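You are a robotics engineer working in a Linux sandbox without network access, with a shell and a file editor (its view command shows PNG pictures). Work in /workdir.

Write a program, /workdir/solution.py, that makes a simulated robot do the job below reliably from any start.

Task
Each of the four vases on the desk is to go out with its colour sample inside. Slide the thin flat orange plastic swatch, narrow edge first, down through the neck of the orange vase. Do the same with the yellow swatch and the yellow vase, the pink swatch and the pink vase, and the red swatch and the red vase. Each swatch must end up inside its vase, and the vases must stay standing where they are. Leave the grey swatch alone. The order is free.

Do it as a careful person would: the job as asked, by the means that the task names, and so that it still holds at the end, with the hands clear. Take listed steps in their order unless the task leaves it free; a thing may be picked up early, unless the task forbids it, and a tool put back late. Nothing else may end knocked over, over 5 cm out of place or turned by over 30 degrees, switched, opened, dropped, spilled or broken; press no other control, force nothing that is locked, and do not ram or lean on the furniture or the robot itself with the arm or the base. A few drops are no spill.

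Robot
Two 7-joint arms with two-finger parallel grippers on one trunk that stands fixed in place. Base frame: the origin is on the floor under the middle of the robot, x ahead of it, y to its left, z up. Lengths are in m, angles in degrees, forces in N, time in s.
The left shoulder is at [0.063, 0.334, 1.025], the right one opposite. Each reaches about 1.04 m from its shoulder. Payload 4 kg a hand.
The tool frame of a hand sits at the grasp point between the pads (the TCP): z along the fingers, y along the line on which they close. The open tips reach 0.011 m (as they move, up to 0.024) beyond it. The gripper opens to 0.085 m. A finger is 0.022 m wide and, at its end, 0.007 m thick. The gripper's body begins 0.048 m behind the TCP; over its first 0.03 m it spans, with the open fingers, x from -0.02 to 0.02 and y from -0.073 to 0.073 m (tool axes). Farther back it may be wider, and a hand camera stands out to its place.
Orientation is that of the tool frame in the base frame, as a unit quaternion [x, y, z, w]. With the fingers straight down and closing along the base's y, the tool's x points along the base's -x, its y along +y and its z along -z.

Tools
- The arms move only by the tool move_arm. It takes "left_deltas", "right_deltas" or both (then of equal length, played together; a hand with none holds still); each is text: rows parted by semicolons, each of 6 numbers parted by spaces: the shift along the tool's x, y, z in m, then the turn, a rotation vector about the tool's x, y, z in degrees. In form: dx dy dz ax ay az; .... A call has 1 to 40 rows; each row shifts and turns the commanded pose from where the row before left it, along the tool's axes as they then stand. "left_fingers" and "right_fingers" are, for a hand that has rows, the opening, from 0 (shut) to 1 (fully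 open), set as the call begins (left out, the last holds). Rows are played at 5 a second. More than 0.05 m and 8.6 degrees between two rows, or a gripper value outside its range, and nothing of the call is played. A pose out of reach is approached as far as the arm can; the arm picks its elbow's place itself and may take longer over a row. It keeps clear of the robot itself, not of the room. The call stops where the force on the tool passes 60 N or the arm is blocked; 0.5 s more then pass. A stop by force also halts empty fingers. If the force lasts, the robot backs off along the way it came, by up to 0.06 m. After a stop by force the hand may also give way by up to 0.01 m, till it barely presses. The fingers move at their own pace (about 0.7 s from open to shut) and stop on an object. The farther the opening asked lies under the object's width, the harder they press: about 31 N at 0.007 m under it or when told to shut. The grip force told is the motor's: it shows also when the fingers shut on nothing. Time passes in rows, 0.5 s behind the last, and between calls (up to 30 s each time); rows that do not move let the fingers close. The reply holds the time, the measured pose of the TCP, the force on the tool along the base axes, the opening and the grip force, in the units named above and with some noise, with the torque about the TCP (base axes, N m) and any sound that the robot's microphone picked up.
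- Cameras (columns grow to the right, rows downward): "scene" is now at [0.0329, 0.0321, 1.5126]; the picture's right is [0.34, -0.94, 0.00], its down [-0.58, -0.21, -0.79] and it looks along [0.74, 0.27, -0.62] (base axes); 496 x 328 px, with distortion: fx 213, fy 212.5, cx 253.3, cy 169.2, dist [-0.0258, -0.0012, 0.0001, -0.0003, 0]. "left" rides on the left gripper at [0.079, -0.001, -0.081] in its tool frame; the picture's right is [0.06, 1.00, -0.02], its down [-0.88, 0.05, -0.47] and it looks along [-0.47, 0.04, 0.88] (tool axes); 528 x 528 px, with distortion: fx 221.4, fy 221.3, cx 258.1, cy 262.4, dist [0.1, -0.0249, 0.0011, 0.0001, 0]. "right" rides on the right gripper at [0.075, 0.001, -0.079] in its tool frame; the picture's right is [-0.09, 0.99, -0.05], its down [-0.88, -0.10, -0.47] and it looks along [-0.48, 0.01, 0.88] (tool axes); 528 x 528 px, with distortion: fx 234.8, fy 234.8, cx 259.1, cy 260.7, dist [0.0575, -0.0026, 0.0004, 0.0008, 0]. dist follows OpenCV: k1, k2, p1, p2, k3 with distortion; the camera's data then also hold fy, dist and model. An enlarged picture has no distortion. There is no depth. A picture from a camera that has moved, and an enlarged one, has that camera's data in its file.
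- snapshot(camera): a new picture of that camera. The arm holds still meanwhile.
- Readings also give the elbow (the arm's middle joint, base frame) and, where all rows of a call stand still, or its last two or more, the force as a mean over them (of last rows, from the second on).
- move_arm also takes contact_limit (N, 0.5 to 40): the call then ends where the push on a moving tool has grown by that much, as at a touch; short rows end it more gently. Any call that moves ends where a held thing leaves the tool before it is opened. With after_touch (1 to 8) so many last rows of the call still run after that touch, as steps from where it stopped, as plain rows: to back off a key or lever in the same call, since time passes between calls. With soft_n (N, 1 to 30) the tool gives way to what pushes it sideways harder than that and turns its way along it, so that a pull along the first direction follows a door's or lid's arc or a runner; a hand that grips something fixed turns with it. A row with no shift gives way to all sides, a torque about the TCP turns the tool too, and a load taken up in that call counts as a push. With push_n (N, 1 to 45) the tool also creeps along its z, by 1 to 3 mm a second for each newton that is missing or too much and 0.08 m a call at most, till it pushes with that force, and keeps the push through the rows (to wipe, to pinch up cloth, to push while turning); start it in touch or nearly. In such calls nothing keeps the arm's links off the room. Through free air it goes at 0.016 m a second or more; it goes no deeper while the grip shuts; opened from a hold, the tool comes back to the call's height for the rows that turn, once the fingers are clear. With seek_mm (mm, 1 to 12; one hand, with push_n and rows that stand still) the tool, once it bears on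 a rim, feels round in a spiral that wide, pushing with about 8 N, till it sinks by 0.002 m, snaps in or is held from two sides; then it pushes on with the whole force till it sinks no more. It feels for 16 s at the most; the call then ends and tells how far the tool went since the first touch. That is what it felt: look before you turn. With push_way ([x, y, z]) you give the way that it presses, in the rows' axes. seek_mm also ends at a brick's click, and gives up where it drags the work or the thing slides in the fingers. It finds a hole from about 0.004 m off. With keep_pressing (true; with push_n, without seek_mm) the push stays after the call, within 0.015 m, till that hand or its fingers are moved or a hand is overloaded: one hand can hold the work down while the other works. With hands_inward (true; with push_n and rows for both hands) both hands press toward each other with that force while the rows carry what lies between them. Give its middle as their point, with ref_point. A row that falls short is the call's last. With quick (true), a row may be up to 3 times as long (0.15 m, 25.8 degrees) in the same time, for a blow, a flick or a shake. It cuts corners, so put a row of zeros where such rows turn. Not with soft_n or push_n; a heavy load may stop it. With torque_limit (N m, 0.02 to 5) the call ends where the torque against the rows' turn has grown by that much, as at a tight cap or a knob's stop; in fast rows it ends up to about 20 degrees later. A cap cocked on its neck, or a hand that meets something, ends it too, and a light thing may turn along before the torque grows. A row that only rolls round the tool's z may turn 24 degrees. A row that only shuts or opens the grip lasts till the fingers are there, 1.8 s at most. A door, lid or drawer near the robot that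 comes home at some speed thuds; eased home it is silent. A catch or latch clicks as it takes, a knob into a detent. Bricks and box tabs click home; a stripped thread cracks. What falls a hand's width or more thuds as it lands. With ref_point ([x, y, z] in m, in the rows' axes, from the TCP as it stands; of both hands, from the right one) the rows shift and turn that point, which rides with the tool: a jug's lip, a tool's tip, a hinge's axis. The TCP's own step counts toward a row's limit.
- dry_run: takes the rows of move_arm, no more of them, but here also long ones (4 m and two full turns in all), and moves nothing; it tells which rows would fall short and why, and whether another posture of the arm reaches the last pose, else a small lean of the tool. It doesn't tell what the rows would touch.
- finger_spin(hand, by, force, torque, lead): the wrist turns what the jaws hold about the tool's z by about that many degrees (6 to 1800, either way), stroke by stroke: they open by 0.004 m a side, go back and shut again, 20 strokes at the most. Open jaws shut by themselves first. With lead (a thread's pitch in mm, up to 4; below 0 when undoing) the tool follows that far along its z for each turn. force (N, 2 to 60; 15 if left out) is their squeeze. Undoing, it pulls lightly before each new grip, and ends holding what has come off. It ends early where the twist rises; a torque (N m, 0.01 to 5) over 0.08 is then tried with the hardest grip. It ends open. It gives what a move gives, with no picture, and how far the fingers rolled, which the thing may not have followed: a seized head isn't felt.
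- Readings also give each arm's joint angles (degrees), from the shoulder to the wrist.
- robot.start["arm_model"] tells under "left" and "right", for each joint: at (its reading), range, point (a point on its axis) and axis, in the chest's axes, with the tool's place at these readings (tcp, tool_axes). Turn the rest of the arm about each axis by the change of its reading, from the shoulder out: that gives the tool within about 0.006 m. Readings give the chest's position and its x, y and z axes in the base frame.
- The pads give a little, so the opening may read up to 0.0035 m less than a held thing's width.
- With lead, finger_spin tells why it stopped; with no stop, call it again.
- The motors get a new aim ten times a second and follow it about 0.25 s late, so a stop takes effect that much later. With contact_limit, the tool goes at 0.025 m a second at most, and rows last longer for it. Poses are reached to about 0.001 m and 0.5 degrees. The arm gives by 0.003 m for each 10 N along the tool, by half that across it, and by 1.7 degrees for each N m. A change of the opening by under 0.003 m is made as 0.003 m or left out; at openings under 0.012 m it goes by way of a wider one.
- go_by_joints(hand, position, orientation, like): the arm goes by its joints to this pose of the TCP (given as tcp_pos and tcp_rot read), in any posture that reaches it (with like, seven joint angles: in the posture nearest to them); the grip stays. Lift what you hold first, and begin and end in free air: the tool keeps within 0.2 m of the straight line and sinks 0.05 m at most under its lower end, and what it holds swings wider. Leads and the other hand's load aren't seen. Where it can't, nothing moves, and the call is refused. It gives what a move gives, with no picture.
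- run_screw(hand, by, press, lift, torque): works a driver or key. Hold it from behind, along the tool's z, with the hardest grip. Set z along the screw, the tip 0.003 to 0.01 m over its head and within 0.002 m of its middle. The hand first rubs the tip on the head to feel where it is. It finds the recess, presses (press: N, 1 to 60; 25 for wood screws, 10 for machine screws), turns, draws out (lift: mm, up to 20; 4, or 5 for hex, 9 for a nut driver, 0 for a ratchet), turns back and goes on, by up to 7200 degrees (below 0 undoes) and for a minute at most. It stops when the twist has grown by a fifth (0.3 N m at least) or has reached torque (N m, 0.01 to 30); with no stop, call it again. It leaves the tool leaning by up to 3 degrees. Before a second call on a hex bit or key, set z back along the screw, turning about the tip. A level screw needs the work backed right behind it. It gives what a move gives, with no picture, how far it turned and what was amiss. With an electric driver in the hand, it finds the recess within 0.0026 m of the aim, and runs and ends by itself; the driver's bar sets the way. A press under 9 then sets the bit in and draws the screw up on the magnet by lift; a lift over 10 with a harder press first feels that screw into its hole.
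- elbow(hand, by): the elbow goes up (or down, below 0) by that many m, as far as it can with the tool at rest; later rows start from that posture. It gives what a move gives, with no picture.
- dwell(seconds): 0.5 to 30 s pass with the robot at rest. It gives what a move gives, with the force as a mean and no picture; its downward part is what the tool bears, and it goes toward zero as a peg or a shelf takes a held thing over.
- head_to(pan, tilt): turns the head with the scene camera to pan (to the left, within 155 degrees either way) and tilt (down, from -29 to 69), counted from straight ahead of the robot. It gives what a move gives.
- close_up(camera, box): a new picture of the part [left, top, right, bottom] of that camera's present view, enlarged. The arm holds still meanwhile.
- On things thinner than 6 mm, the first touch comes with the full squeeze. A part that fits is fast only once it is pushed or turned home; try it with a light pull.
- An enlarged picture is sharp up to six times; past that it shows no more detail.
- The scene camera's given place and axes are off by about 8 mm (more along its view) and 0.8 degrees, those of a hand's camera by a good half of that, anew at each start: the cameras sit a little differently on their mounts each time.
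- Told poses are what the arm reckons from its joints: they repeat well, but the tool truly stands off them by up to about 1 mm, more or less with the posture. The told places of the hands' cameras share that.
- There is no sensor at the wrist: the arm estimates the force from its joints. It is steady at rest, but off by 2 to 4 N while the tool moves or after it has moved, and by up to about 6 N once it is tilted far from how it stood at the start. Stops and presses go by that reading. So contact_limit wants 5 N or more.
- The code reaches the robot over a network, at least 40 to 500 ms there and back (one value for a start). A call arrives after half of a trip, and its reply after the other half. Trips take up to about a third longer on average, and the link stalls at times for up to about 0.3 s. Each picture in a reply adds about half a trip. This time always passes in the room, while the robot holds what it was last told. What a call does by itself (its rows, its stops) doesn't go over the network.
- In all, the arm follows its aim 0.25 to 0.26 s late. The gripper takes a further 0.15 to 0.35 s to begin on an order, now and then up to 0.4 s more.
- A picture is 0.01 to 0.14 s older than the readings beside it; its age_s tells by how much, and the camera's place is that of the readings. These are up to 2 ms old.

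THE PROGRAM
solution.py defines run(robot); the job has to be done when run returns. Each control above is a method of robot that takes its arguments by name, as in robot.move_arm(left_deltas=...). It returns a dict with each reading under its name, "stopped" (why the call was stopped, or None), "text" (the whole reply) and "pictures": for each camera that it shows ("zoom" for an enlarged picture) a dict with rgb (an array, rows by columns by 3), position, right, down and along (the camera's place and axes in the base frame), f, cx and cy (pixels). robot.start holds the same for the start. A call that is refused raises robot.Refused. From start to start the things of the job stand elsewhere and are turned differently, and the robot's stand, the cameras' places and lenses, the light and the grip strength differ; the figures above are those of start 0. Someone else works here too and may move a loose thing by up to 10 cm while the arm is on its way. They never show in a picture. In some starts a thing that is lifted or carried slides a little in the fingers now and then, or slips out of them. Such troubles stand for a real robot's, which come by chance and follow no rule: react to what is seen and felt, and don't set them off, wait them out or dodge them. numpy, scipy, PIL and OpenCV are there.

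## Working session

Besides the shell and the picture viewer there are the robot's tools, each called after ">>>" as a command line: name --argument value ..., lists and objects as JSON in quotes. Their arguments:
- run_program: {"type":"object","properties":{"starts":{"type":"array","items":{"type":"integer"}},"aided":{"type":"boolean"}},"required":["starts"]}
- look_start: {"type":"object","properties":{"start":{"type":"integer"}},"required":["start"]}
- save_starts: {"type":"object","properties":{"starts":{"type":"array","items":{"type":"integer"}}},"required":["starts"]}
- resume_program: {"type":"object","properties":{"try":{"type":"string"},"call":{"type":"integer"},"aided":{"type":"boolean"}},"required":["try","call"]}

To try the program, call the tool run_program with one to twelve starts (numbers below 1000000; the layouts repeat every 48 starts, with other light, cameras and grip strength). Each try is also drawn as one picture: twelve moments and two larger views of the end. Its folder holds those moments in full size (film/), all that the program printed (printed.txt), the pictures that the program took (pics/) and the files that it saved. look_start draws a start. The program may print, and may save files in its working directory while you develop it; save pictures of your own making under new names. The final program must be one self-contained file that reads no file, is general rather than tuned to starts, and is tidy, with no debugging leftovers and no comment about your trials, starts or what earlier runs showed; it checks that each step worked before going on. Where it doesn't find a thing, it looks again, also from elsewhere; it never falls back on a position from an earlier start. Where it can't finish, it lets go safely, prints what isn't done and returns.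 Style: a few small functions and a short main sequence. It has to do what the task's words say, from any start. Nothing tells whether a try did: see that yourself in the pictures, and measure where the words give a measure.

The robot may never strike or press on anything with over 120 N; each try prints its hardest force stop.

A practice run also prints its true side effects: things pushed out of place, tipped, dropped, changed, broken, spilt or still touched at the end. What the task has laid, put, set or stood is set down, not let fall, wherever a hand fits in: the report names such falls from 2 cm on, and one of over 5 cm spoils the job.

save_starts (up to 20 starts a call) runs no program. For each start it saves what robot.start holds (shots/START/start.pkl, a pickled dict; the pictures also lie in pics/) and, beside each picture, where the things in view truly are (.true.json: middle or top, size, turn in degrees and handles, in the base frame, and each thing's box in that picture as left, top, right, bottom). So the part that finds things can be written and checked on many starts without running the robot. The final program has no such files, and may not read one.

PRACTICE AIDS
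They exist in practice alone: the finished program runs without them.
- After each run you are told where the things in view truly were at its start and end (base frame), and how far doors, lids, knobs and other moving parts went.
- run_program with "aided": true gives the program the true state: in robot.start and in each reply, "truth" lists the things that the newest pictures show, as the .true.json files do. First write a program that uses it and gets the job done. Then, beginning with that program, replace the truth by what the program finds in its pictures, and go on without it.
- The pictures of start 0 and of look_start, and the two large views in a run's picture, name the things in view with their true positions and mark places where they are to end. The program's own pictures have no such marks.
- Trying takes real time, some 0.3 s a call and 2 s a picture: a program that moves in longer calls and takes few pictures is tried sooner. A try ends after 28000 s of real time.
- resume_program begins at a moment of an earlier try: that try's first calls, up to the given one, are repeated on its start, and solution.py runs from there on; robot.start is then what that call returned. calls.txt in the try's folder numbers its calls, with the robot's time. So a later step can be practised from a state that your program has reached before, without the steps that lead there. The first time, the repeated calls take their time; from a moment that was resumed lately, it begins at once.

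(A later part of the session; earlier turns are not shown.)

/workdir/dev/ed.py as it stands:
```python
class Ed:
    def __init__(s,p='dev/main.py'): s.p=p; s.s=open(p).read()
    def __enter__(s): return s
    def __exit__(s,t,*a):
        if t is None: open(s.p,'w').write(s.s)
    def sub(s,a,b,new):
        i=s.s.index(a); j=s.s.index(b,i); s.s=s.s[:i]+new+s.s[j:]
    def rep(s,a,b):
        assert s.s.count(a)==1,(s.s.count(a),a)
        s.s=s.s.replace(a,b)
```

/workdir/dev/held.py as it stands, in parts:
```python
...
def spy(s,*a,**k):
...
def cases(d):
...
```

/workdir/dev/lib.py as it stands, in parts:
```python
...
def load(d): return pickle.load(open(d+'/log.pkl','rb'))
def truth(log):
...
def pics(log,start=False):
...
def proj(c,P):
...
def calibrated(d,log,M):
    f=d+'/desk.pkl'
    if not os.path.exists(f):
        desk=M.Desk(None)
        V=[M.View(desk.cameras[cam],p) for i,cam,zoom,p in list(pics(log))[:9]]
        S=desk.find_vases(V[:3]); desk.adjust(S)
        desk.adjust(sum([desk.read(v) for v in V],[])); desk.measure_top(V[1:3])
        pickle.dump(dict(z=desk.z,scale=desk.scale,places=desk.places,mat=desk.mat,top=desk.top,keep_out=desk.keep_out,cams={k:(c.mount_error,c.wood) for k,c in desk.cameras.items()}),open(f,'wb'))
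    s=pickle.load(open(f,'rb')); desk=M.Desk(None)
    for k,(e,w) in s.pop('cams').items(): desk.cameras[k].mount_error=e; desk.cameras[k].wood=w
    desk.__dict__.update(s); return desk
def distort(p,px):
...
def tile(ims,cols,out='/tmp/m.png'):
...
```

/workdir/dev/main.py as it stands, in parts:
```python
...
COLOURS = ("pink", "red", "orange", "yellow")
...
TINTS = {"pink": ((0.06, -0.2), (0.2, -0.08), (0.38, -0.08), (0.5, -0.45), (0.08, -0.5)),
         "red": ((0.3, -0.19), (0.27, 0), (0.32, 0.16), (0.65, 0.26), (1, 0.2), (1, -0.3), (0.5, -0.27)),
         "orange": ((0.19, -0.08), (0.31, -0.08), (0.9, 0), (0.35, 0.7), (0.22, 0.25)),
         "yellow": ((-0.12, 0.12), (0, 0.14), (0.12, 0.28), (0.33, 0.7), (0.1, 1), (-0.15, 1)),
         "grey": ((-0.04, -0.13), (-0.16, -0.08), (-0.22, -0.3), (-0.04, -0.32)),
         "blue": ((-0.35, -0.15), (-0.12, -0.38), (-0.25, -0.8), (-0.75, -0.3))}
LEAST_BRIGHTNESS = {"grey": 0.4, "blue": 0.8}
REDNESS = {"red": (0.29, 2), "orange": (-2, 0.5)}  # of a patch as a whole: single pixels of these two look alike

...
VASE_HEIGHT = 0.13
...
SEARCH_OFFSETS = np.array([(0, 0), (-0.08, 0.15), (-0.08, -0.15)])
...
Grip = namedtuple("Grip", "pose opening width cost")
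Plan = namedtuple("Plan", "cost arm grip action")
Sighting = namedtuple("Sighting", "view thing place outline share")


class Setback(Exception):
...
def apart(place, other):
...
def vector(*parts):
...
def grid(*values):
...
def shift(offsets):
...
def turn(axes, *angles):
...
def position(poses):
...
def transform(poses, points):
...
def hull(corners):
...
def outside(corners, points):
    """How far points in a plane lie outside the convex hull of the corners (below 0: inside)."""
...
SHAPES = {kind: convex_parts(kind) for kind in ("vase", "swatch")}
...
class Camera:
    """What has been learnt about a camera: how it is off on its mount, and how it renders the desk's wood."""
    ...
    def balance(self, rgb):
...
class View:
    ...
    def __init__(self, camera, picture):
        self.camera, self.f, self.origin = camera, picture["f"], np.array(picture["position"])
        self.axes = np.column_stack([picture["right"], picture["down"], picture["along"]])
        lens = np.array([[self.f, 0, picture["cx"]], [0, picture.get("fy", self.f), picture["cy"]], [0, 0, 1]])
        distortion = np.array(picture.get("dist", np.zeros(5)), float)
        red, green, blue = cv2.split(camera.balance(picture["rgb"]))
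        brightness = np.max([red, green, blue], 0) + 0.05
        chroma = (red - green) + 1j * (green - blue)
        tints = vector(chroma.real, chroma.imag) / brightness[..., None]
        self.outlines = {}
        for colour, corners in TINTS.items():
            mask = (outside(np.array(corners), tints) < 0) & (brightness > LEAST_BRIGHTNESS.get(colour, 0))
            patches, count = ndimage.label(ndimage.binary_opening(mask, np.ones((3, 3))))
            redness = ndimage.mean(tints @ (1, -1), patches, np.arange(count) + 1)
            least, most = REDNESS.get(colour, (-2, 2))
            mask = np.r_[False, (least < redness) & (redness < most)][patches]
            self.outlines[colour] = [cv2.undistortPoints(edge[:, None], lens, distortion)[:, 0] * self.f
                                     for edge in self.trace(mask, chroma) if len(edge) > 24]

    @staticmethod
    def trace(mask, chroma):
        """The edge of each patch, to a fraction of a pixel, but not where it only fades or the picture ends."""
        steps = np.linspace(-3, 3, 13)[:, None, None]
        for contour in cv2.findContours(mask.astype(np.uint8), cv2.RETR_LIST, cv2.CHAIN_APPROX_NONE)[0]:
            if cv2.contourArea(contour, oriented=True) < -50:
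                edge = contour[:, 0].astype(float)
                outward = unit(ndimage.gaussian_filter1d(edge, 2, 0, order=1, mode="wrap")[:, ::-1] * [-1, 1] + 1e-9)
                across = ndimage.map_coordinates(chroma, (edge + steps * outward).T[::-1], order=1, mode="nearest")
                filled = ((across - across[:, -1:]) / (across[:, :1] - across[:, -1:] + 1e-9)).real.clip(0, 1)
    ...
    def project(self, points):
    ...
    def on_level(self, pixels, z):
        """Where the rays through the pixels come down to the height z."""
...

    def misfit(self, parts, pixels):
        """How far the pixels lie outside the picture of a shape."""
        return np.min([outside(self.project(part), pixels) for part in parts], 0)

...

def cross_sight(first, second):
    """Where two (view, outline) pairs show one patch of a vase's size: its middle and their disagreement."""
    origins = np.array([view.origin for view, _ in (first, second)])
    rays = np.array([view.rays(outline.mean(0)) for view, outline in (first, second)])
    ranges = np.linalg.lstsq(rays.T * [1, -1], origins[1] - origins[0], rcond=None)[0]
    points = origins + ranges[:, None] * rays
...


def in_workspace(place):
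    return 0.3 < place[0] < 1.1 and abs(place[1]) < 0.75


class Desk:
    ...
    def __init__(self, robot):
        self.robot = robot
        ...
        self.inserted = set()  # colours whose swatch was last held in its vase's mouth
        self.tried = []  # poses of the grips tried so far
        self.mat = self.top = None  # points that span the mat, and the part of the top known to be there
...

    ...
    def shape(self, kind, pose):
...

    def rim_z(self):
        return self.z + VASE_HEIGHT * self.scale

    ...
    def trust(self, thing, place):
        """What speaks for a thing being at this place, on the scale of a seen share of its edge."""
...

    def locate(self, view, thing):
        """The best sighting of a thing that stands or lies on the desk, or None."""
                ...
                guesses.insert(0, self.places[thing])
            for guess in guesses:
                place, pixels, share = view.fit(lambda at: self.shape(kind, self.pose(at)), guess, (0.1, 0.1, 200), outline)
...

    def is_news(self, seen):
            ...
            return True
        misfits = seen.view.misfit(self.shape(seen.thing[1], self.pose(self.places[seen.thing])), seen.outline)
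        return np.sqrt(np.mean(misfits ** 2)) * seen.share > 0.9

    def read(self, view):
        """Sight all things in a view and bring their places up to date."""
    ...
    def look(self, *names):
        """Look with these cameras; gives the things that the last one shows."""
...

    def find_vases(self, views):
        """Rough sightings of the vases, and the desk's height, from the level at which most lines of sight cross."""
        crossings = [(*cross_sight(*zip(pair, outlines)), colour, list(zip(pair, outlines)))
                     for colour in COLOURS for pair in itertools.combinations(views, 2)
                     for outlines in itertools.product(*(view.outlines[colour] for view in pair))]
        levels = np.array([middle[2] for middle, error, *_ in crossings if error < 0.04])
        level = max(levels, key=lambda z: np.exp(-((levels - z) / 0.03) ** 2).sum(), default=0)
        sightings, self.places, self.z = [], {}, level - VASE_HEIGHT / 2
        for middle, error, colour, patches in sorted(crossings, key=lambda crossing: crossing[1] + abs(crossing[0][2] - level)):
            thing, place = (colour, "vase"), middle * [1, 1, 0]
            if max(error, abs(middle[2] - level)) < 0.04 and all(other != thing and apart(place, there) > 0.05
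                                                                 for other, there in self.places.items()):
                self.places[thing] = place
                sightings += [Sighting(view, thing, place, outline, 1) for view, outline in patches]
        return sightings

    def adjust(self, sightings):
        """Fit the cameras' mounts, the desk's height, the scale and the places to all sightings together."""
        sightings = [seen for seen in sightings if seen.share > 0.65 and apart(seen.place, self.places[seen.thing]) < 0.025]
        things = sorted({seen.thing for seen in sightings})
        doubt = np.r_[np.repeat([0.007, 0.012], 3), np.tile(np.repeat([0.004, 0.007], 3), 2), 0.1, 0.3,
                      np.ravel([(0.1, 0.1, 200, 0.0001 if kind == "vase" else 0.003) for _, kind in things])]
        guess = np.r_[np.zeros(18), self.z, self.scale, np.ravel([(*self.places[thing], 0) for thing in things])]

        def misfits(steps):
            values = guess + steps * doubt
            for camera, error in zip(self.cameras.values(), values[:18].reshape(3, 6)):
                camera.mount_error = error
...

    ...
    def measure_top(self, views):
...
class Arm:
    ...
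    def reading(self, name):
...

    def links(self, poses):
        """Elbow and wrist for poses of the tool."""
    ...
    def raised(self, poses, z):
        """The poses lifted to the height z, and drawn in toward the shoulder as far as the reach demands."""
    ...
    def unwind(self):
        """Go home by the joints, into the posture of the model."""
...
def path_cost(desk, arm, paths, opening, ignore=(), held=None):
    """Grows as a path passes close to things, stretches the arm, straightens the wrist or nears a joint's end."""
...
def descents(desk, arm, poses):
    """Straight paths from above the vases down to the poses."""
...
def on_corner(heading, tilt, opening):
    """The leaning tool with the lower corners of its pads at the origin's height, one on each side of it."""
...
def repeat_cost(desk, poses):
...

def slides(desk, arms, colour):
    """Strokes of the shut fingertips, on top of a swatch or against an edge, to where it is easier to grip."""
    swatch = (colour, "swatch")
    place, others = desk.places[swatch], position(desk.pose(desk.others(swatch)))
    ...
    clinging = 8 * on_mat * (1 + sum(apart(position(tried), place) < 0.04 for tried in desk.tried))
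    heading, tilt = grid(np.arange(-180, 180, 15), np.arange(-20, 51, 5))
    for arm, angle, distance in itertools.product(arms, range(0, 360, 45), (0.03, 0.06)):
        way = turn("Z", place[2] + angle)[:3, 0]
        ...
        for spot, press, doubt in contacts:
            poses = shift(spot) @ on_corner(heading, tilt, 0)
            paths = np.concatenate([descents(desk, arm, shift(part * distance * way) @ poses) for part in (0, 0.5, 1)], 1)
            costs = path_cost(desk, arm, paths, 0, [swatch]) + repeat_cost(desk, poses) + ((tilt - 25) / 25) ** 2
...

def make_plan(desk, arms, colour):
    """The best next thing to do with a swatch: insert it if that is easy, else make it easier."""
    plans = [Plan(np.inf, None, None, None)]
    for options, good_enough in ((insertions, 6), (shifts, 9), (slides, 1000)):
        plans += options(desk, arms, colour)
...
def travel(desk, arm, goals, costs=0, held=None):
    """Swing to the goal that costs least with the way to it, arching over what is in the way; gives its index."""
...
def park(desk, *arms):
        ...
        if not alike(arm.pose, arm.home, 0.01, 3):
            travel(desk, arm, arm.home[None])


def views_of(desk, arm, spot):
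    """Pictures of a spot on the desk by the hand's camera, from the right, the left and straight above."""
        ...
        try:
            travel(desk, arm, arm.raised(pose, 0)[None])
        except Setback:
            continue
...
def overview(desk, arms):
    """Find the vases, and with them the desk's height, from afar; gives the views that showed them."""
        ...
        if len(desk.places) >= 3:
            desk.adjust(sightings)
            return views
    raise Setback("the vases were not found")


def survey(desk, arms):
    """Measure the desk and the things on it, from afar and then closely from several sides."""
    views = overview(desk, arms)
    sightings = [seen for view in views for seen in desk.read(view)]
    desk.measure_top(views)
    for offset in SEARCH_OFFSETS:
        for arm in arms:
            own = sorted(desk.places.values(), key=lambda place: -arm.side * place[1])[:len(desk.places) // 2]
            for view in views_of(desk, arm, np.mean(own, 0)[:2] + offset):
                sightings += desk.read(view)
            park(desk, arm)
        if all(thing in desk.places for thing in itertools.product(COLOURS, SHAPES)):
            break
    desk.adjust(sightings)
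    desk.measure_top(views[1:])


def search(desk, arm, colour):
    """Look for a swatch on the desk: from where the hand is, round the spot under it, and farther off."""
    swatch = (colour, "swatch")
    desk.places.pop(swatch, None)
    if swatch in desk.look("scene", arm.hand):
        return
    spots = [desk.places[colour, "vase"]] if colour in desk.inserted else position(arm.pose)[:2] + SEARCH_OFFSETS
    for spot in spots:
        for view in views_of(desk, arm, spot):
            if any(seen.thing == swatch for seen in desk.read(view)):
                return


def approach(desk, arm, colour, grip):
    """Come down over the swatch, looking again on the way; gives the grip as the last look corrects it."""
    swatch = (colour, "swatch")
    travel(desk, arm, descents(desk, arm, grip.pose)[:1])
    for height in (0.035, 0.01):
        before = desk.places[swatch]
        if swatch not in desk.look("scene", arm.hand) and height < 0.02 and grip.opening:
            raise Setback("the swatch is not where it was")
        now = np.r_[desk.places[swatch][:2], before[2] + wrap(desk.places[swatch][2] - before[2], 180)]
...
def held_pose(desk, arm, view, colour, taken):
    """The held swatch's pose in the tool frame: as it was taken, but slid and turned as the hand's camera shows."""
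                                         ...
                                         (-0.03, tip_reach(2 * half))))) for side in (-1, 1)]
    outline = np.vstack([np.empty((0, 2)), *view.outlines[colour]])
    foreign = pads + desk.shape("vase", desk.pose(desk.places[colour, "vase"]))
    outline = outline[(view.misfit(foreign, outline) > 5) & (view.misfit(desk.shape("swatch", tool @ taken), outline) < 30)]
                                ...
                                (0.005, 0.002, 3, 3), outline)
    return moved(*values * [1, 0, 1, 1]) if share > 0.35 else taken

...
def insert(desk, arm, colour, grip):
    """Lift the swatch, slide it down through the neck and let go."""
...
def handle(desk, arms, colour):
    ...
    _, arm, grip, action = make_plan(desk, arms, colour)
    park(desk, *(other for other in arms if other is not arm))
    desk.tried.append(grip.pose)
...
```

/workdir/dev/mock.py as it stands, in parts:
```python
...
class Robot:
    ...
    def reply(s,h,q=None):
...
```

```bash
cd /workdir && export OMP_NUM_THREADS=1 && cat > /tmp/e.py <<'E'
from ed import Ed
with Ed() as e:
    e.sub('def cross_sight(','def in_workspace(','''def crossings(patches, least, most):
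    """Where two (view, outline) patches may show one thing of a size in this range, and how far their rays miss."""
    for pair in itertools.combinations(patches, 2):
        origins = np.array([position(view.pose()) for view, _ in pair])
        rays = np.array([view.rays(outline.mean(0)) for view, outline in pair])
        ranges = np.linalg.lstsq(rays.T * [1, -1], origins[1] - origins[0], rcond=None)[0]
        points = origins + ranges[:, None] * rays
        sizes = [np.sqrt(cv2.contourArea(hull(outline).astype(np.float32))) * distance * ray @ view.axes[:, 2] / view.f
                 for (view, outline), distance, ray in zip(pair, ranges, rays)]
        if least < min(sizes) and max(sizes) < most and in_workspace(points[0]) and 0.5 < points[0, 2] < 1.1:
            yield Crossing(points.mean(0), np.linalg.norm(points[0] - points[1]), pair)


''')
    e.rep('''Sighting = namedtuple("Sighting", "view thing place outline share")
''','''Sighting = namedtuple("Sighting", "view thing place outline share")
Crossing = namedtuple("Crossing", "middle error patches")
''')
    e.rep('''    def misfit(self, parts, pixels):''','''    def footprint(self, outline, z):
        """The place and the length of a patch, if it lay flat at the height z."""
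        _, sides, yaw = cv2.minAreaRect(self.on_level(outline, z).astype(np.float32))
        return np.r_[self.on_level(outline.mean(0, keepdims=True), z)[0], yaw + 90 * (sides[0] < sides[1])], max(sides)

    def misfit(self, parts, pixels):''')
    e.sub('''    def locate(self, view, thing):''','''            for guess in guesses:''','''    def outlines(self, view, thing):
        """The outlines in a view that may belong to a thing."""
        colour, kind = thing
        outlines = view.outlines[colour]
        for vase in (place for (_, other), place in self.places.items() if kind == "swatch" and other == "vase"):
            outlines = [outline[view.misfit(self.shape("vase", self.pose(vase)), outline) > 2.5] for outline in outlines]
        return [outline for outline in outlines if len(outline) >= 24]

    def locate(self, view, thing):
        """The best sighting of a vase that stands or a swatch that lies flat on the desk, or None."""
        colour, kind = thing
        best, best_score = None, 0.8 if colour == "grey" else 0.65
        least, most = (0.05, np.inf) if kind == "vase" else (0.035, 0.13)
        for outline in self.outlines(view, thing):
            rough, length = view.footprint(outline, self.z + np.vstack(SHAPES[kind])[:, 2].mean() * self.scale)
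            if not (in_workspace(rough) and least < length < most):
                continue
            guesses = [rough]
            if thing in self.places and apart(rough, self.places[thing]) < length:
                guesses.insert(0, self.places[thing])
''')
    e.sub('''    def find_vases(self, views):''','''    def adjust(self, sightings):''','''    def find_vases(self, views):
        """Rough sightings of the vases, and the desk's height, from the level at which most lines of sight cross."""
        found = [((colour, "vase"), crossing) for colour in COLOURS
                 for crossing in crossings([(view, outline) for view in views for outline in view.outlines[colour]], 0.055, 0.14)
                 if crossing.error < 0.04]
        levels = np.array([crossing.middle[2] for _, crossing in found])
        level = max(levels, key=lambda z: np.exp(-((levels - z) / 0.03) ** 2).sum(), default=0)
        sightings, self.places, self.z = [], {}, level - VASE_HEIGHT / 2
        for thing, (middle, _, patches) in sorted(found, key=lambda item: item[1].error + abs(item[1].middle[2] - level)):
            if abs(middle[2] - level) < 0.04 and all(other != thing and apart(middle, there) > 0.05
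                                                     for other, there in self.places.items()):
                self.places[thing] = middle * [1, 1, 0]
                sightings += [Sighting(view, thing, self.places[thing], outline, 1) for view, outline in patches]
        return sightings

    def find_askew(self, views, colour):
        """Look for a swatch that stands on its edge or leans, by where lines of sight cross just over the desk."""
        swatch = (colour, "swatch")
        patches = [(view, outline) for view in views for outline in self.outlines(view, swatch)]
        for middle, error, pair in crossings(patches, 0.012, 0.07):
            if error < 0.01 and 0 < middle[2] - self.z < 0.05 and self.trust(swatch, middle) >= 0:
                view, outline = min(pair, key=lambda patch: apart(patch[0].origin, middle))
                self.places[swatch] = view.footprint(outline, middle[2])[0]
                self.askew.add(colour)
                return

''')
    e.rep('''        self.tried = []  #''','''        self.askew = set()  # colours whose swatch is on the desk but does not lie flat
        self.tried = []  #''')
    e.rep('''    def links(self, poses):''','''    def is_wound(self):
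        """Whether the shoulder's joints have drifted far from the posture of the model."""
        return abs(self.reading("joint angles")[:3]).max() > 100

    def links(self, poses):''')
    e.sub('''def slides(desk, arms, colour):''','''    swatch = (colour, "swatch")''','''def plan_stroke(desk, arm, colour, spot, stroke, press, cost):
    """The best way to draw the shut fingertips from a spot along a stroke, pressed down by some length."""
    heading, tilt = grid(np.arange(-180, 180, 15), np.arange(-20, 51, 5))
    poses = shift(spot) @ on_corner(heading, tilt, 0)
    paths = np.concatenate([descents(desk, arm, shift(part * stroke) @ poses) for part in (0, 0.5, 1)], 1)
    costs = path_cost(desk, arm, paths, 0, [(colour, "swatch")]) + repeat_cost(desk, poses) + ((tilt - 25) / 25) ** 2
    grip = Grip(poses[np.argmin(costs)], 0, 0, costs.min())
    return Plan(cost + grip.cost, arm, grip, partial(slide_swatch, press=press, stroke=stroke))


def nudges(desk, arms, colour):
    """Strokes just over the desk and across a swatch that stands or leans, to lay it flat."""
    pose = desk.pose(desk.places[colour, "swatch"])
    for arm, angle, aside in itertools.product(arms, (50, 90, 130, 230, 270, 310), (-0.02, 0, 0.02)):
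        start, end = transform(pose @ turn("Z", angle), vector((-0.04, 0.01), aside, 0))
        yield plan_stroke(desk, arm, colour, start, end - start, -0.012, 100 * abs(aside) + abs(angle % 180 - 90) / 20)


def slides(desk, arms, colour):
    """Strokes on top of a swatch or against an edge, to where it is easier to grip."""
''')
    e.rep('''    heading, tilt = grid(np.arange(-180, 180, 15), np.arange(-20, 51, 5))
    for arm, angle, distance''','''    for arm, angle, distance''')
    e.sub('''            poses = shift(spot) @ on_corner(heading, tilt, 0)
            paths''','''def make_plan''','''            yield plan_stroke(desk, arm, colour, spot, distance * way, press, 7 + doubt + outlook)


''')
    e.rep('''    for options, good_enough in ((insertions, 6), (shifts, 9), (slides, 1000)):''',
          '''    kinds = [(nudges, 1000)] if colour in desk.askew else [(insertions, 6), (shifts, 9), (slides, 1000)]
    for options, good_enough in kinds:''')
    e.rep('''            travel(desk, arm, arm.home[None])
''','''            travel(desk, arm, arm.home[None])
            arm.unwind()
''')
    e.rep('''        try:
            travel(desk, arm, arm.raised(pose, 0)[None])''','''        try:
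            if arm.is_wound():
                park(desk, arm)
            travel(desk, arm, arm.raised(pose, 0)[None])''')
    e.rep('''            desk.adjust(sightings)
            return views
''','''            desk.adjust(sightings)
            if all([desk.read(view) for view in views]):
                return views
''')
    e.sub('''    views = overview(desk, arms)''','''def approach(''','''    views = overview(desk, arms)
    desk.measure_top(views)
    for offset in SEARCH_OFFSETS:
        for arm in arms:
            own = sorted(desk.places.values(), key=lambda place: -arm.side * place[1])[:len(desk.places) // 2]
            for view in views_of(desk, arm, np.mean(own, 0)[:2] + offset):
                desk.read(view)
                views.append(view)
            park(desk, arm)
        for _ in range(2):
            desk.places = {thing: place for thing, place in desk.places.items() if thing[1] == "vase"}
            desk.adjust([seen for view in views for seen in desk.read(view)])
        for colour in COLOURS:
            if (colour, "swatch") not in desk.places:
                desk.find_askew(views[3:], colour)
        if all(thing in desk.places for thing in itertools.product(COLOURS, SHAPES)):
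            break
    desk.measure_top(views[1:3])


def search(desk, arm, colour):
    """Look for a swatch on the desk: from where the hand is, round the spot under it, and farther off."""
    swatch = (colour, "swatch")
    desk.places.pop(swatch, None)
    desk.askew.discard(colour)
    desk.look("scene", arm.hand)
    spots = [desk.places[colour, "vase"]] if colour in desk.inserted else position(arm.pose)[:2] + SEARCH_OFFSETS
    views, seen = (view for spot in spots for view in views_of(desk, arm, spot)), []
    while swatch not in desk.places and (view := next(views, None)):
        desk.read(view)
        seen.append(view)
        if swatch not in desk.places and len(seen) >= 3:
            desk.find_askew(seen, colour)


''')
    e.rep('''    park(desk, *(other for other in arms if other is not arm))''','''    park(desk, *(other for other in arms if other is not arm or other.is_wound()))''')
E
PYTHONPATH=dev python3 /tmp/e.py; python3 - <<'E'
import re
s=open('/workdir/dev/lib.py').read()
s=s.replace("""        desk.adjust(sum([desk.read(v) for v in V],[])); desk.measure_top(V[1:3])
""","""        assert all([desk.read(v) for v in V[:3]]); desk.measure_top(V[:3]); [desk.read(v) for v in V[3:]]
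        for _ in range(2):
            desk.places={k:p for k,p in desk.places.items() if k[1]=='vase'}
            desk.adjust(sum([desk.read(v) for v in V],[]))
        desk.measure_top(V[1:3])
""")
open('/workdir/dev/lib.py','w').write(s)
E
rm -f runs/01[23]*/desk.pkl; (time python3 dev/calib2.py runs/012_start* > /tmp/c1.txt) 2>&1 | grep real & python3 dev/calib2.py runs/013_start* > /tmp/c2.txt; wait; cut -c1-150 /tmp/c1.txt /tmp/c2.txt
```

```text
real	3m34.148s
012_start1 z 0.3 rim 0.7 ys1.3 os2.4 gs278.9[0.82 0.11 0.98] ps1.3 rs1.8 ov1.3 yv1.6 pv1.8 rv1.5
012_start13 z 1.8 rim 2.1 ys2.2 os1.7 gs0.8 ps1.1 rs1.7 ov1.6 yv0.5 pv0.2 rv0.2
012_start14 z 0.5 rim -0.1 ys1.4 os1.5 gs0.5 ps1.0 rs1.5 ov1.6 yv0.7 pv0.4 rv0.6
012_start18 z 1.1 rim 0.5 ys0.7 os0.7 gs0.3 ps0.5 rs0.7 ov0.7 yv0.4 pv0.5 rv0.9
012_start2 z -0.4 rim -0.6 ys2.0 os1.7 gs0.5 ps0.7 rs0.6 ov2.6 yv1.6 pv1.0 rv0.9
012_start22 z -0.3 rim -0.4 ys1.8 os1.6 gs1.3 ps0.1 rs1.7 ov0.7 yv1.7 pv1.1 rv1.2
012_start4 z 0.3 rim 0.3 ys1.1 os0.6 gs0.4 ps0.5 rs0.2 ov1.1 yv1.1 pv0.3 rv1.5
012_start5 z -0.3 rim -0.4 ys0.9 os0.5 gs1.2 ps0.6 rs1.0 ov0.6 yv0.8 pv0.2 rv0.8
013_start11 z 0.4 rim -0.2 ys1.2 os0.8 gs0.6 ps0.5 rs0.3 ov1.1 yv0.8 pv0.4 rv0.5
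013_start15 z -0.1 rim -1.8 ys2.7 os2.0 gs1.0 ps1.5 rs2.3 ov2.7 yv1.4 pv1.6 rv2.1
013_start16 z -0.0 rim 0.3 ys2.3 os2.2 gs0.9 ps1.2 rs0.9 ov2.3 yv0.9 pv0.4 rv0.7
013_start17 z -0.4 rim 0.3 ys0.9 os1.1 gs0.4 ps0.5 rs0.7 yv0.9 pv0.3 ov0.0
013_start19 z 0.6 rim 0.5 ys1.5 os0.5 gs1.2 ps1.1 rs1.7 ov1.2 yv0.1 pv0.8 rv1.0
013_start20 z -0.2 rim 0.7 ys2.0 os1.4 gs1.0 ps0.2 rs1.0 ov1.5 yv1.2 pv0.5 rv1.3
013_start21 z 0.6 rim -0.6 ys1.0 os0.4 gs204.9[  0.87  -0.09 173.29] ps1.4 rs1.7 ov0.6 yv1.1 pv0.7 rv1.6
013_start23 z 1.5 rim 0.9 ys1.5 os1.2 gs1.2 ps1.0 rs2.0 ov1.5 yv1.8 pv0.6 rv0.8
013_start24 z -0.1 rim 0.2 ys0.6 os0.4 gs0.6 ps1.0 rs1.1 ov0.2 yv0.2 pv0.6 rv0.7
013_start6 z 0.4 rim -0.0 ys1.1 os1.3 gs1.5 ps1.6 rs1.8 ov0.4 yv0.8 pv0.6 rv1.2
013_start7 z -0.0 rim 0.7 ys0.6 os0.5 gs0.6 ps0.7 rs0.8 ov0.1 yv1.4 pv0.2 rv0.7
013_start9 z 1.5 rim 1.0 ys0.3 os0.9 gs216.7[0.9  0.11 5.08] ps1.9 rs3.1 ov0.7 yv1.2 pv1.4 rv2.1
```

```bash
cd /workdir && export OMP_NUM_THREADS=1 && python3 dev/held.py runs/01[23]_start* | cut -c1-200
```

```text
012_start1 p#61 a1 p4 y0 s0.68 | r#94 a-1 p2 y-0 s0.68 | o#128 a-0 p2 y0 s0.69 | y#223 a-0 p8 y0 s0.69
012_start13 p#39 a-0 p0 y0 s0.64 | r#72 a0 p4 y2 s0.58 | o#106 a-0 p-3 y1 s0.66 | y#150 a-1 p-4 y1 s0.64
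012_start14 p#39 a0 p1 y0 s0.69 | r#106 a-0 p-1 y-0 s0.68 | o#162 a1 p0 y-1 s0.70 | y#235 a0 p6 y-0 s0.71
012_start18 p#56 a0 p4 y1 s0.63 | r#111 a0 p-0 y0 s0.64 | o#145 a-1 p3 y-0 s0.59 | y#217 a0 p4 y0 s0.63
012_start2 r#111 a-0 p9 y2 s0.52 | o#145 a1 p3 y-1 s0.69 | y#178 a-0 p-0 y-2 s0.72 | p#234 a2 p7 y1 s0.66
012_start22 p#39 a-0 p-3 y1 s0.67 | r#94 a2 p2 y1 s0.69 | o#150 a0 p1 y0 s0.62 | y#233 a1 p1 y1 s0.67
012_start4 p#95 a2 p4 y1 s0.65 | r#150 a0 p-6 y1 s0.46 | o#197 a-1 p1 y-0 s0.61 | y#230 a2 p8 y-0 s0.65
012_start5 p#39 a1 p2 y-0 s0.66 | o#198 a1 p3 y0 s0.59 | y#253 a1 p5 y-0 s0.67 | r#343 a2 p8 y-0 s0.64
013_start11 p#39 a-1 p-0 y0 s0.66 | r#105 a1 p3 y1 s0.63 | o#161 a-1 p6 y0 s0.60 | y#194 a0 p1 y1 s0.63
013_start15 p#39 a1 p4 y1 s0.69 | r#72 a1 p13 y1 s0.68 | o#113 a1 p3 y-0 s0.70 | y#185 a1 p5 y-1 s0.68
013_start16 p#39 a0 p2 y-0 s0.60 | r#72 a1 p4 y-1 s0.65 | o#117 a1 p0 y1 s0.18 | o#148 a1 p0 y0 s0.17 | y#187 a1 p-1 y-0 s0.68Traceback (most recent call last):
  File "/workdir/dev/held.py", line 27, in <module>
    M.held_pose(desk,arm,v,c,taken); x,_,share=spy.last
    ~~~~~~~~~~~^^^^^^^^^^^^^^^^^^^^
  File "/workdir/dev/main.py", line 926, in held_pose
    foreign = pads + desk.shape("vase", desk.pose(desk.places[colour, "vase"]))
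                                                  ~~~~~~~~~~~^^^^^^^^^^^^^^^^
KeyError: ('red', 'vase')
```

```bash
cd /workdir && export OMP_NUM_THREADS=1 && cat > dev/redness.py <<'E'
import sys; sys.path.insert(0,'dev')
from lib import *
import main as M
from scipy import ndimage
rows=[]
for d in sys.argv[1:]:
    log=load(d); T=truth(log); cams={k:M.Camera() for k in('scene','left','right')}
    if not T: continue
    for n,(i,cam,zoom,p) in enumerate(list(pics(log))[:9]):
        r,g,b=cv2.split(cams[cam].balance(p['rgb'])); br=np.max([r,g,b],0)+.05; t=M.vector(r-g,g-b)/br[...,None]
        for c in('red','orange'):
            lab,cnt=ndimage.label(ndimage.binary_opening(M.outside(np.array(M.TINTS[c]),t)<0,np.ones((3,3))))
            for k,x in T.items():
                if k[0] not in('red','orange'): continue
                u=np.round(proj(p,np.array(x['centre']))[0]).astype(int)
                if min(u)<0 or u[0]>=lab.shape[1] or u[1]>=lab.shape[0] or not lab[u[1],u[0]]: continue
                m=lab==lab[u[1],u[0]]
                rows.append((d[5:],n,cam,c,k,m.sum(),*t[m].mean(0)))
pickle.dump(rows,open('/tmp/red.pkl','wb'))
E
python3 dev/redness.py runs/010_start{0,3,12,28} runs/01[23]_start*; cat > /tmp/a.py <<'E'
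import pickle,numpy as np
R=pickle.load(open('/tmp/red.pkl','rb'))
for d in dict.fromkeys(r[0] for r in R):
    out=[]
    for kind in('vase','swatch'):
        for c in('red','orange'):
            v=[r[6]-r[7] for r in R if r[0]==d and r[4]==(c,kind) and r[3]==c]
            x=sum(1 for r in R if r[0]==d and r[4]==(c,kind) and r[3]!=c and (r[6]-r[7]>.29 if c=='orange' else r[6]-r[7]<.5))
            out.append(f'{c[0]}{kind[0]} {min(v):5.2f} {np.median(v):5.2f} {max(v):5.2f} x{x}')
    print(f'{d[9:]:3}',' | '.join(out))
E
python3 /tmp/a.py
```

```text
0   rv  0.54  0.58  0.64 x0 | ov  0.11  0.17  0.33 x2 | rs  0.58  0.69  0.70 x0 | os  0.11  0.19  0.19 x0
3   rv  0.46  0.47  0.58 x5 | ov  0.01  0.15  0.29 x2 | rs  0.46  0.59  0.72 x1 | os -0.01  0.08  0.12 x0
12  rv  0.55  0.60  0.61 x2 | ov  0.08  0.16  0.27 x2 | rs  0.59  0.60  0.69 x0 | os  0.04  0.07  0.09 x0
28  rv  0.46  0.47  0.52 x5 | ov -0.00  0.12  0.20 x0 | rs  0.49  0.61  0.62 x1 | os -0.01  0.07  0.12 x0
1   rv  0.63  0.65  0.71 x0 | ov  0.03  0.17  0.24 x3 | rs  0.64  0.70  0.70 x0 | os -0.01  0.00  0.08 x0
13  rv  0.54  0.57  0.71 x0 | ov  0.18  0.25  0.35 x4 | rs  0.68  0.70  0.76 x0 | os  0.06  0.13  0.14 x0
14  rv  0.55  0.56  0.62 x0 | ov  0.07  0.19  0.33 x1 | rs  0.55  0.57  0.57 x0 | os -0.04  0.07  0.09 x0
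18  rv  0.59  0.61  0.70 x0 | ov  0.14  0.19  0.32 x2 | rs  0.60  0.73  0.75 x0 | os  0.14  0.14  0.16 x0
2   rv  0.54  0.62  0.65 x0 | ov  0.09  0.21  0.33 x1 | rs  0.54  0.65  0.67 x0 | os -0.00  0.06  0.09 x0
22  rv  0.43  0.43  0.62 x4 | ov -0.00  0.12  0.28 x1 | rs  0.45  0.64  0.85 x1 | os  0.03  0.11  0.19 x0
4   rv  0.73  0.75  0.79 x0 | ov  0.19  0.27  0.38 x3 | rs  0.74  0.75  0.78 x0 | os  0.08  0.10  0.14 x0
5   rv  0.49  0.52  0.59 x3 | ov  0.10  0.16  0.27 x3 | rs  0.49  0.63  0.71 x1 | os  0.02  0.03  0.09 x0
11  rv  0.49  0.51  0.54 x4 | ov  0.03  0.12  0.23 x4 | rs  0.49  0.51  0.61 x3 | os -0.03  0.02  0.04 x0
15  rv  0.43  0.45  0.53 x4 | ov  0.07  0.15  0.23 x1 | rs  0.53  0.68  0.70 x0 | os  0.13  0.14  0.15 x0
16  rv  0.52  0.53  0.56 x1 | ov  0.02  0.07  0.17 x1 | rs  0.51  0.57  0.57 x1 | os -0.07 -0.07 -0.02 x0
17  rv  0.49  0.50  0.54 x5 | ov -0.03  0.09  0.19 x1 | rs  0.56  0.61  0.62 x0 | os -0.03 -0.02 -0.00 x0
19  rv  0.54  0.57  0.63 x1 | ov  0.01  0.10  0.19 x1 | rs  0.54  0.68  0.70 x0 | os  0.01  0.02  0.11 x0
20  rv  0.57  0.61  0.67 x1 | ov  0.05  0.22  0.34 x2 | rs  0.61  0.65  0.66 x0 | os  0.03  0.04  0.05 x0
21  rv  0.63  0.64  0.64 x1 | ov  0.14  0.16  0.28 x2 | rs  0.73  0.75  0.78 x0 | os  0.10  0.13  0.15 x0
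23  rv  0.46  0.55  0.59 x4 | ov -0.01  0.13  0.29 x3 | rs  0.46  0.66  0.82 x1 | os  0.11  0.20  0.21 x0
24  rv  0.49  0.51  0.57 x3 | ov  0.09  0.19  0.30 x3 | rs  0.57  0.64  0.65 x0 | os -0.00  0.10  0.11 x0
6   rv  0.53  0.55  0.59 x0 | ov  0.03  0.12  0.26 x2 | rs  0.53  0.57  0.60 x0 | os -0.06 -0.05 -0.02 x0
7   rv  0.55  0.55  0.58 x0 | ov  0.12  0.22  0.36 x2 | rs  0.55  0.60  0.62 x0 | os -0.04  0.03  0.04 x0
9   rv  0.54  0.55  0.74 x0 | ov  0.11  0.25  0.33 x3 | rs  0.54  0.55  0.55 x0 | os -0.07 -0.02 -0.01 x0
```

```bash
cd /workdir && export OMP_NUM_THREADS=1 && cat > /tmp/e.py <<'E'
from ed import Ed
with Ed() as e:
    e.rep('''REDNESS = {"red": (0.29, 2), "orange": (-2, 0.5)}''','''REDNESS = {"red": (0.4, 2), "orange": (-2, 0.4)}''')
    e.rep('''        self.outlines = {}
''','''        self.outlines, self.doubtful = {}, {}
''')
    e.sub('''            mask = np.r_[False, (least < redness)''','''    @staticmethod
    def trace''','''            excess = np.r_[np.inf, np.maximum(least - redness, redness - most)][patches]
            for outlines, mask in ((self.outlines, excess < 0), (self.doubtful, (0 <= excess) & (excess < 0.12))):
                outlines[colour] = [cv2.undistortPoints(edge[:, None], lens, distortion)[:, 0] * self.f
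                                    for edge in self.trace(mask, chroma) if len(edge) > 24]

''')
    e.rep('''        """The outlines in a view that may belong to a thing."""
        colour, kind = thing
        outlines = view.outlines[colour]
        for vase in (place for (_, other), place in self.places.items() if kind == "swatch" and other == "vase"):
            outlines = [outline[view.misfit(self.shape("vase", self.pose(vase)), outline) > 2.5] for outline in outlines]
''','''        """The outlines in a view that may belong to a thing; of doubtful colour, only where it is expected."""
        colour, kind = thing
        outlines = view.outlines[colour] + [outline for outline in view.doubtful[colour]
                                            if thing in self.places and view.misfit(self.body(thing), outline.mean(0)) < 0]
        for vase in (other for other in self.places if kind == "swatch" and other[1] == "vase"):
            outlines = [outline[view.misfit(self.body(vase), outline) > 2.5] for outline in outlines]
''')
    e.rep('''    def rim_z(self):''','''    def body(self, thing):
        return self.shape(thing[1], self.pose(self.places[thing]))

    def rim_z(self):''')
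    e.rep('''seen.view.misfit(self.shape(seen.thing[1], self.pose(self.places[seen.thing])), seen.outline)''','''seen.view.misfit(self.body(seen.thing), seen.outline)''')
    e.rep('''*view.outlines[colour]])
    foreign = pads + desk.shape("vase", desk.pose(desk.places[colour, "vase"]))''','''*view.outlines[colour], *view.doubtful[colour]])
    foreign = pads + desk.body((colour, "vase"))''')
    e.rep('''if share > 0.35 else taken''','''if share > 0.35 and abs(values).max() < 35 else taken''')
E
PYTHONPATH=dev python3 /tmp/e.py; rm -f runs/01[23]*/desk.pkl; python3 dev/calib2.py runs/012_start* runs/013_start{6,7} > /tmp/c1.txt & python3 dev/calib2.py runs/013_start{9,??} > /tmp/c2.txt; wait; cat /tmp/c1.txt /tmp/c2.txt | sed 's/gs[0-9.]*\[[^]]*\]/gs?/' | awk '{m=0; for(i=6;i<=NF;i++){v=substr($i,3)+0; if(v>m)m=v; o=o substr($i,1,2) " "} print $1,$3,$5,m,o; o=""}'; python3 dev/held.py runs/013_start{17,19,2?,?} | cut -c1-200
```

```text
012_start1 0.3 0.7 2.4 ys os gs ps rs ov yv pv rv 
012_start13 1.8 2.1 2.2 ys os gs ps rs ov yv pv rv 
012_start14 0.5 -0.1 1.6 ys os gs ps rs ov yv pv rv 
012_start18 1.1 0.5 0.9 ys os gs ps rs ov yv pv rv 
012_start2 -0.4 -0.6 2.6 ys os gs ps rs ov yv pv rv 
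012_start22 -0.3 -0.4 1.8 ys os gs ps rs ov yv pv rv 
012_start4 0.3 0.3 1.5 ys os gs ps rs ov yv pv rv 
012_start5 -0.3 -0.4 1.2 ys os gs ps rs ov yv pv rv 
013_start6 0.4 -0.0 1.8 ys os gs ps rs ov yv pv rv 
013_start7 -0.0 0.7 1.4 ys os gs ps rs ov yv pv rv 
013_start9 1.5 1.0 3.1 ys os gs ps rs ov yv pv rv 
013_start11 0.4 -0.2 1.2 ys os gs ps rs ov yv pv rv 
013_start15 -0.1 -1.8 2.7 ys os gs ps rs ov yv pv rv 
013_start16 -0.0 0.3 2.3 ys os gs ps rs ov yv pv rv 
013_start17 -0.4 0.0 1.1 ys os gs ps rs ov yv pv rv 
013_start19 0.6 0.5 1.7 ys os gs ps rs ov yv pv rv 
013_start20 -0.2 0.7 2 ys os gs ps rs ov yv pv rv 
013_start21 0.6 -0.6 1.7 ys os gs ps rs ov yv pv rv 
013_start23 1.5 0.9 2 ys os gs ps rs ov yv pv rv 
013_start24 -0.1 0.2 1.1 ys os gs ps rs ov yv pv rv 
013_start17 p#39 a1 p3 y0 s0.63 | r#72 a1 p-4 y0 s0.65 | o#106 a1 p6 y-0 s0.65 | y#139 a0 p-1 y-0 s0.66
013_start19 p#39 a1 p5 y-1 s0.64 | r#72 a1 p21 y1 s0.60 | o#128 a0 p7 y-0 s0.55 | y#220 a2 p4 y-1 s0.66
013_start20 p#39 a1 p1 y-0 s0.65 | r#94 a1 p6 y0 s0.65 | o#128 a-0 p1 y1 s0.64 | y#161 a-1 p1 y-1 s0.64
013_start21 r#56 a7 p1 y6 s0.71 | r#102 a-0 p1 y5 s0.66 | r#148 a0 p-2 y6 s0.67 | o#182 a0 p1 y0 s0.60 | y#274 a0 p0 y1 s0.68 | o#366 a1 p1 y2 s0.67 | o#412 a0 p-0 y1 s0.65 | o#480 a2 p0 y2 s0.63 | p#
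013_start23 p#61 a1 p-1 y0 s0.65 | r#133 a-0 p3 y1 s0.63 | o#189 a-2 p3 y0 s0.55 | y#222 a3 p11 y0 s0.64
013_start24 p#39 a1 p5 y-0 s0.68 | r#83 a-0 p4 y-0 s0.61 | o#117 a-1 p1 y-0 s0.67 | y#172 a-1 p1 y-1 s0.70
013_start6 r#142 a0 p3 y0 s0.68 | o#176 a-1 p1 y0 s0.69 | y#231 a0 p0 y-1 s0.63
013_start7 p#39 a0 p-2 y1 s0.66 | r#105 a-0 p2 y0 s0.63 | o#139 a-0 p2 y0 s0.67 | y#194 a-0 p2 y0 s0.68
013_start9 p#72 a0 p-2 y-1 s0.67 | r#105 a0 p2 y1 s0.59 | o#161 a-1 p-3 y-1 s0.66 | y#194 a-1 p1 y-0 s0.70
```

```bash
cd /workdir && export OMP_NUM_THREADS=1 && cat > dev/heldpic.py <<'E'
import sys; sys.path.insert(0,'dev')
from held import *
ims=[]
for a in sys.argv[1:]:
    r,s,n=a.split(':')
    for desk,arm,v,c,taken,i,p in cases(f'runs/{r}_start{s}'):
        if i!=int(n): continue
        h=M.held_pose(desk,arm,v,c,taken); x,px,share=spy.last
        q=distort(p,v.project(desk.shape('swatch',arm.pose@taken)[0])); x0,y0=(q.mean(0)-[60,100]).astype(int)
        im=cv2.resize(p['rgb'][y0:y0+200,x0:x0+120],None,fx=3,fy=3,interpolation=cv2.INTER_CUBIC)
        T=lambda u:np.round((distort(p,u)-[x0,y0])*3+1).astype(np.int32)
        for H,col in((taken,(0,0,255)),(h,(0,255,0))): cv2.polylines(im,[T(M.hull(v.project(desk.shape('swatch',arm.pose@H)[0])))],True,col)
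        for o in v.outlines[c]+v.doubtful[c]:
            for u in T(o): cv2.circle(im,tuple(u),1,(255,255,255),-1)
        cv2.putText(im,f'{a} a{x[0]*1e3:.0f} c{x[1]*1e3:.0f} p{x[2]:.0f} y{x[3]:.0f}',(3,14),0,.5,(255,255,0),1); ims.append(im)
tile(ims,4)
E
python3 dev/heldpic.py 013:19:72 013:15:72 013:23:222 012:2:111
```

```text
(no output)
```

View /tmp/m.png

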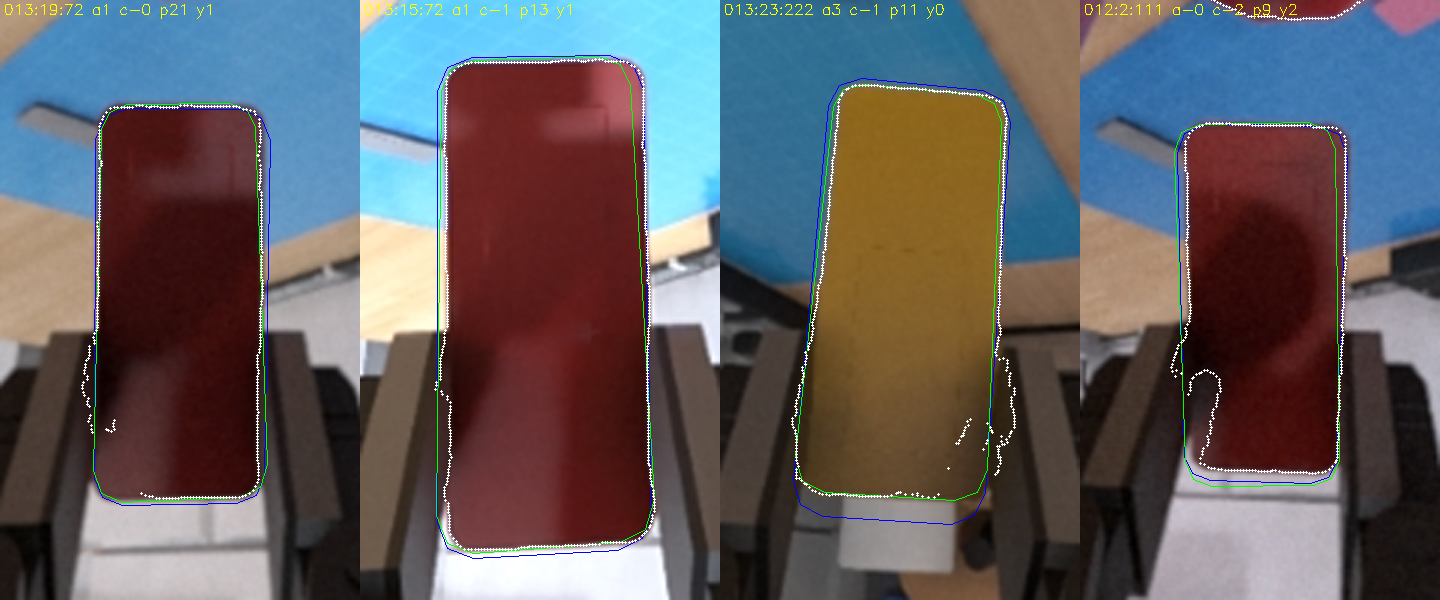

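```bash
cd /workdir && export OMP_NUM_THREADS=1 && cat > dev/heldtrue.py <<'E'
import sys; sys.path.insert(0,'dev')
from held import *
import glob
C=[]
for d in sys.argv[1:]:
    log=load(d)
    for desk,arm,v,c,taken,i,p in cases(d):
        mid=M.transform(arm.pose@taken,np.array([[0,0,.002]]))[0]
        T=[t for t in log[i][2].get('truth') or [] if 'swatch' in t['name'] and np.linalg.norm(t['centre']-mid)<.03]
        arm.robot=None; arm.reply={k:x for k,x in arm.reply.items() if k!='pictures'}
        C.append((d[5:],desk,arm,v,c,taken,i,p,T[0] if T else None))
pickle.dump(C,open('/tmp/held.pkl','wb')); print(C[0][-1],len(C))
E
python3 dev/heldtrue.py runs/01[23]_start*; cat > /tmp/a.py <<'E'
import sys; sys.path.insert(0,'dev')
from held import *
np.set_printoptions(suppress=True,precision=1,linewidth=200)
for d,desk,arm,v,c,taken,i,p,t in pickle.load(open('/tmp/held.pkl','rb')):
    if not t: continue
    h=M.held_pose(desk,arm,v,c,taken); x,_,share=spy.last
    o=(M.transform(np.linalg.inv(arm.pose@taken),np.array([t['centre']]))[0]-[0,0,.002])*1e3
    if abs(x[2])>6 or abs(o).max()>2.2: print(d,c,i,'tilt',round(np.degrees(np.arcsin(taken[2,0]))),'true',o,'est',x*[1e3,1e3,1,1],'w',round(arm.reading('grip_width')/desk.scale*1e3,1),t.get('size'))
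E
python3 /tmp/a.py
```

```text
{'name': 'colour swatch', 'centre': [0.624, 0.286, 1.039], 'size': [0.078, 0.033, 0.006], 'yaw': -106.0, 'tilt': 74, 'foot_top_z': [1.001, 1.078]} 86
012_start1 yellow 223 tilt 15 true [ 0.6  1.1 -2.5] est [-0.   0.1  7.5  0.1] w 29.7 [0.078, 0.033, 0.006]
012_start14 yellow 235 tilt 15 true [-0.5 -0.1 -2.9] est [ 0.2  1.1  6.4 -0.3] w 29.7 [0.08, 0.034, 0.006]
012_start2 red 111 tilt 15 true [ 0.1 -0.6  0.6] est [-0.1 -1.6  8.6  2.3] w 30.1 [0.064, 0.027, 0.005]
012_start2 pink 234 tilt 30 true [ 0.  -0.  -1.1] est [ 2.3 -0.5  7.4  1.3] w 30.1 [0.064, 0.027, 0.005]
012_start4 yellow 230 tilt 35 true [ 1.4  0.2 -2.2] est [ 1.9  0.1  7.9 -0.1] w 29.9 [0.065, 0.028, 0.005]
012_start5 yellow 253 tilt 15 true [ 0.2  0.1 -2.3] est [ 1.3 -0.2  5.4 -0. ] w 30.0 [0.068, 0.029, 0.005]
012_start5 red 343 tilt 25 true [ 0.5  0.4 -0.3] est [ 1.9 -0.6  7.8 -0.2] w 30.0 [0.068, 0.029, 0.005]
013_start15 red 72 tilt 25 true [-1.2 -0.6 -0.2] est [ 1.  -1.  12.6  1.1] w 30.0 [0.068, 0.029, 0.005]
013_start15 orange 113 tilt 40 true [-3.2  0.5 -0.2] est [ 0.8  1.2  2.9 -0. ] w 30.0 [0.068, 0.029, 0.005]
013_start19 red 72 tilt 15 true [ 0.2 -0.1 -2.6] est [ 1.3 -0.1 20.5  1.3] w 30.1 [0.064, 0.028, 0.005]
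013_start19 orange 128 tilt 15 true [ 0.2  0.1 -2.2] est [ 0.1  0.5  7.1 -0.4] w 30.1 [0.064, 0.028, 0.005]
013_start21 red 56 tilt 30 true [ 6.7  2.3 -0.1] est [6.8 0.  0.6 6. ] w 30.1 [0.069, 0.029, 0.005]
013_start21 red 148 tilt 40 true [ 1.   2.8 -0.8] est [ 0.3  0.2 -1.7  6.3] w 30.5 [0.069, 0.029, 0.005]
013_start21 pink 570 tilt 45 true [1.2 2.3 0.3] est [ 0.6  0.2 -1.1  6. ] w 30.5 [0.069, 0.029, 0.005]
013_start23 orange 189 tilt 15 true [-2.6 -0.1 -0.8] est [-1.7 -0.9  3.1  0.3] w 30.0 [0.067, 0.029, 0.005]
013_start23 yellow 222 tilt 35 true [ 2.  -0.6 -5.5] est [ 2.8 -0.8 11.3  0.2] w 30.0 [0.067, 0.029, 0.005]
```

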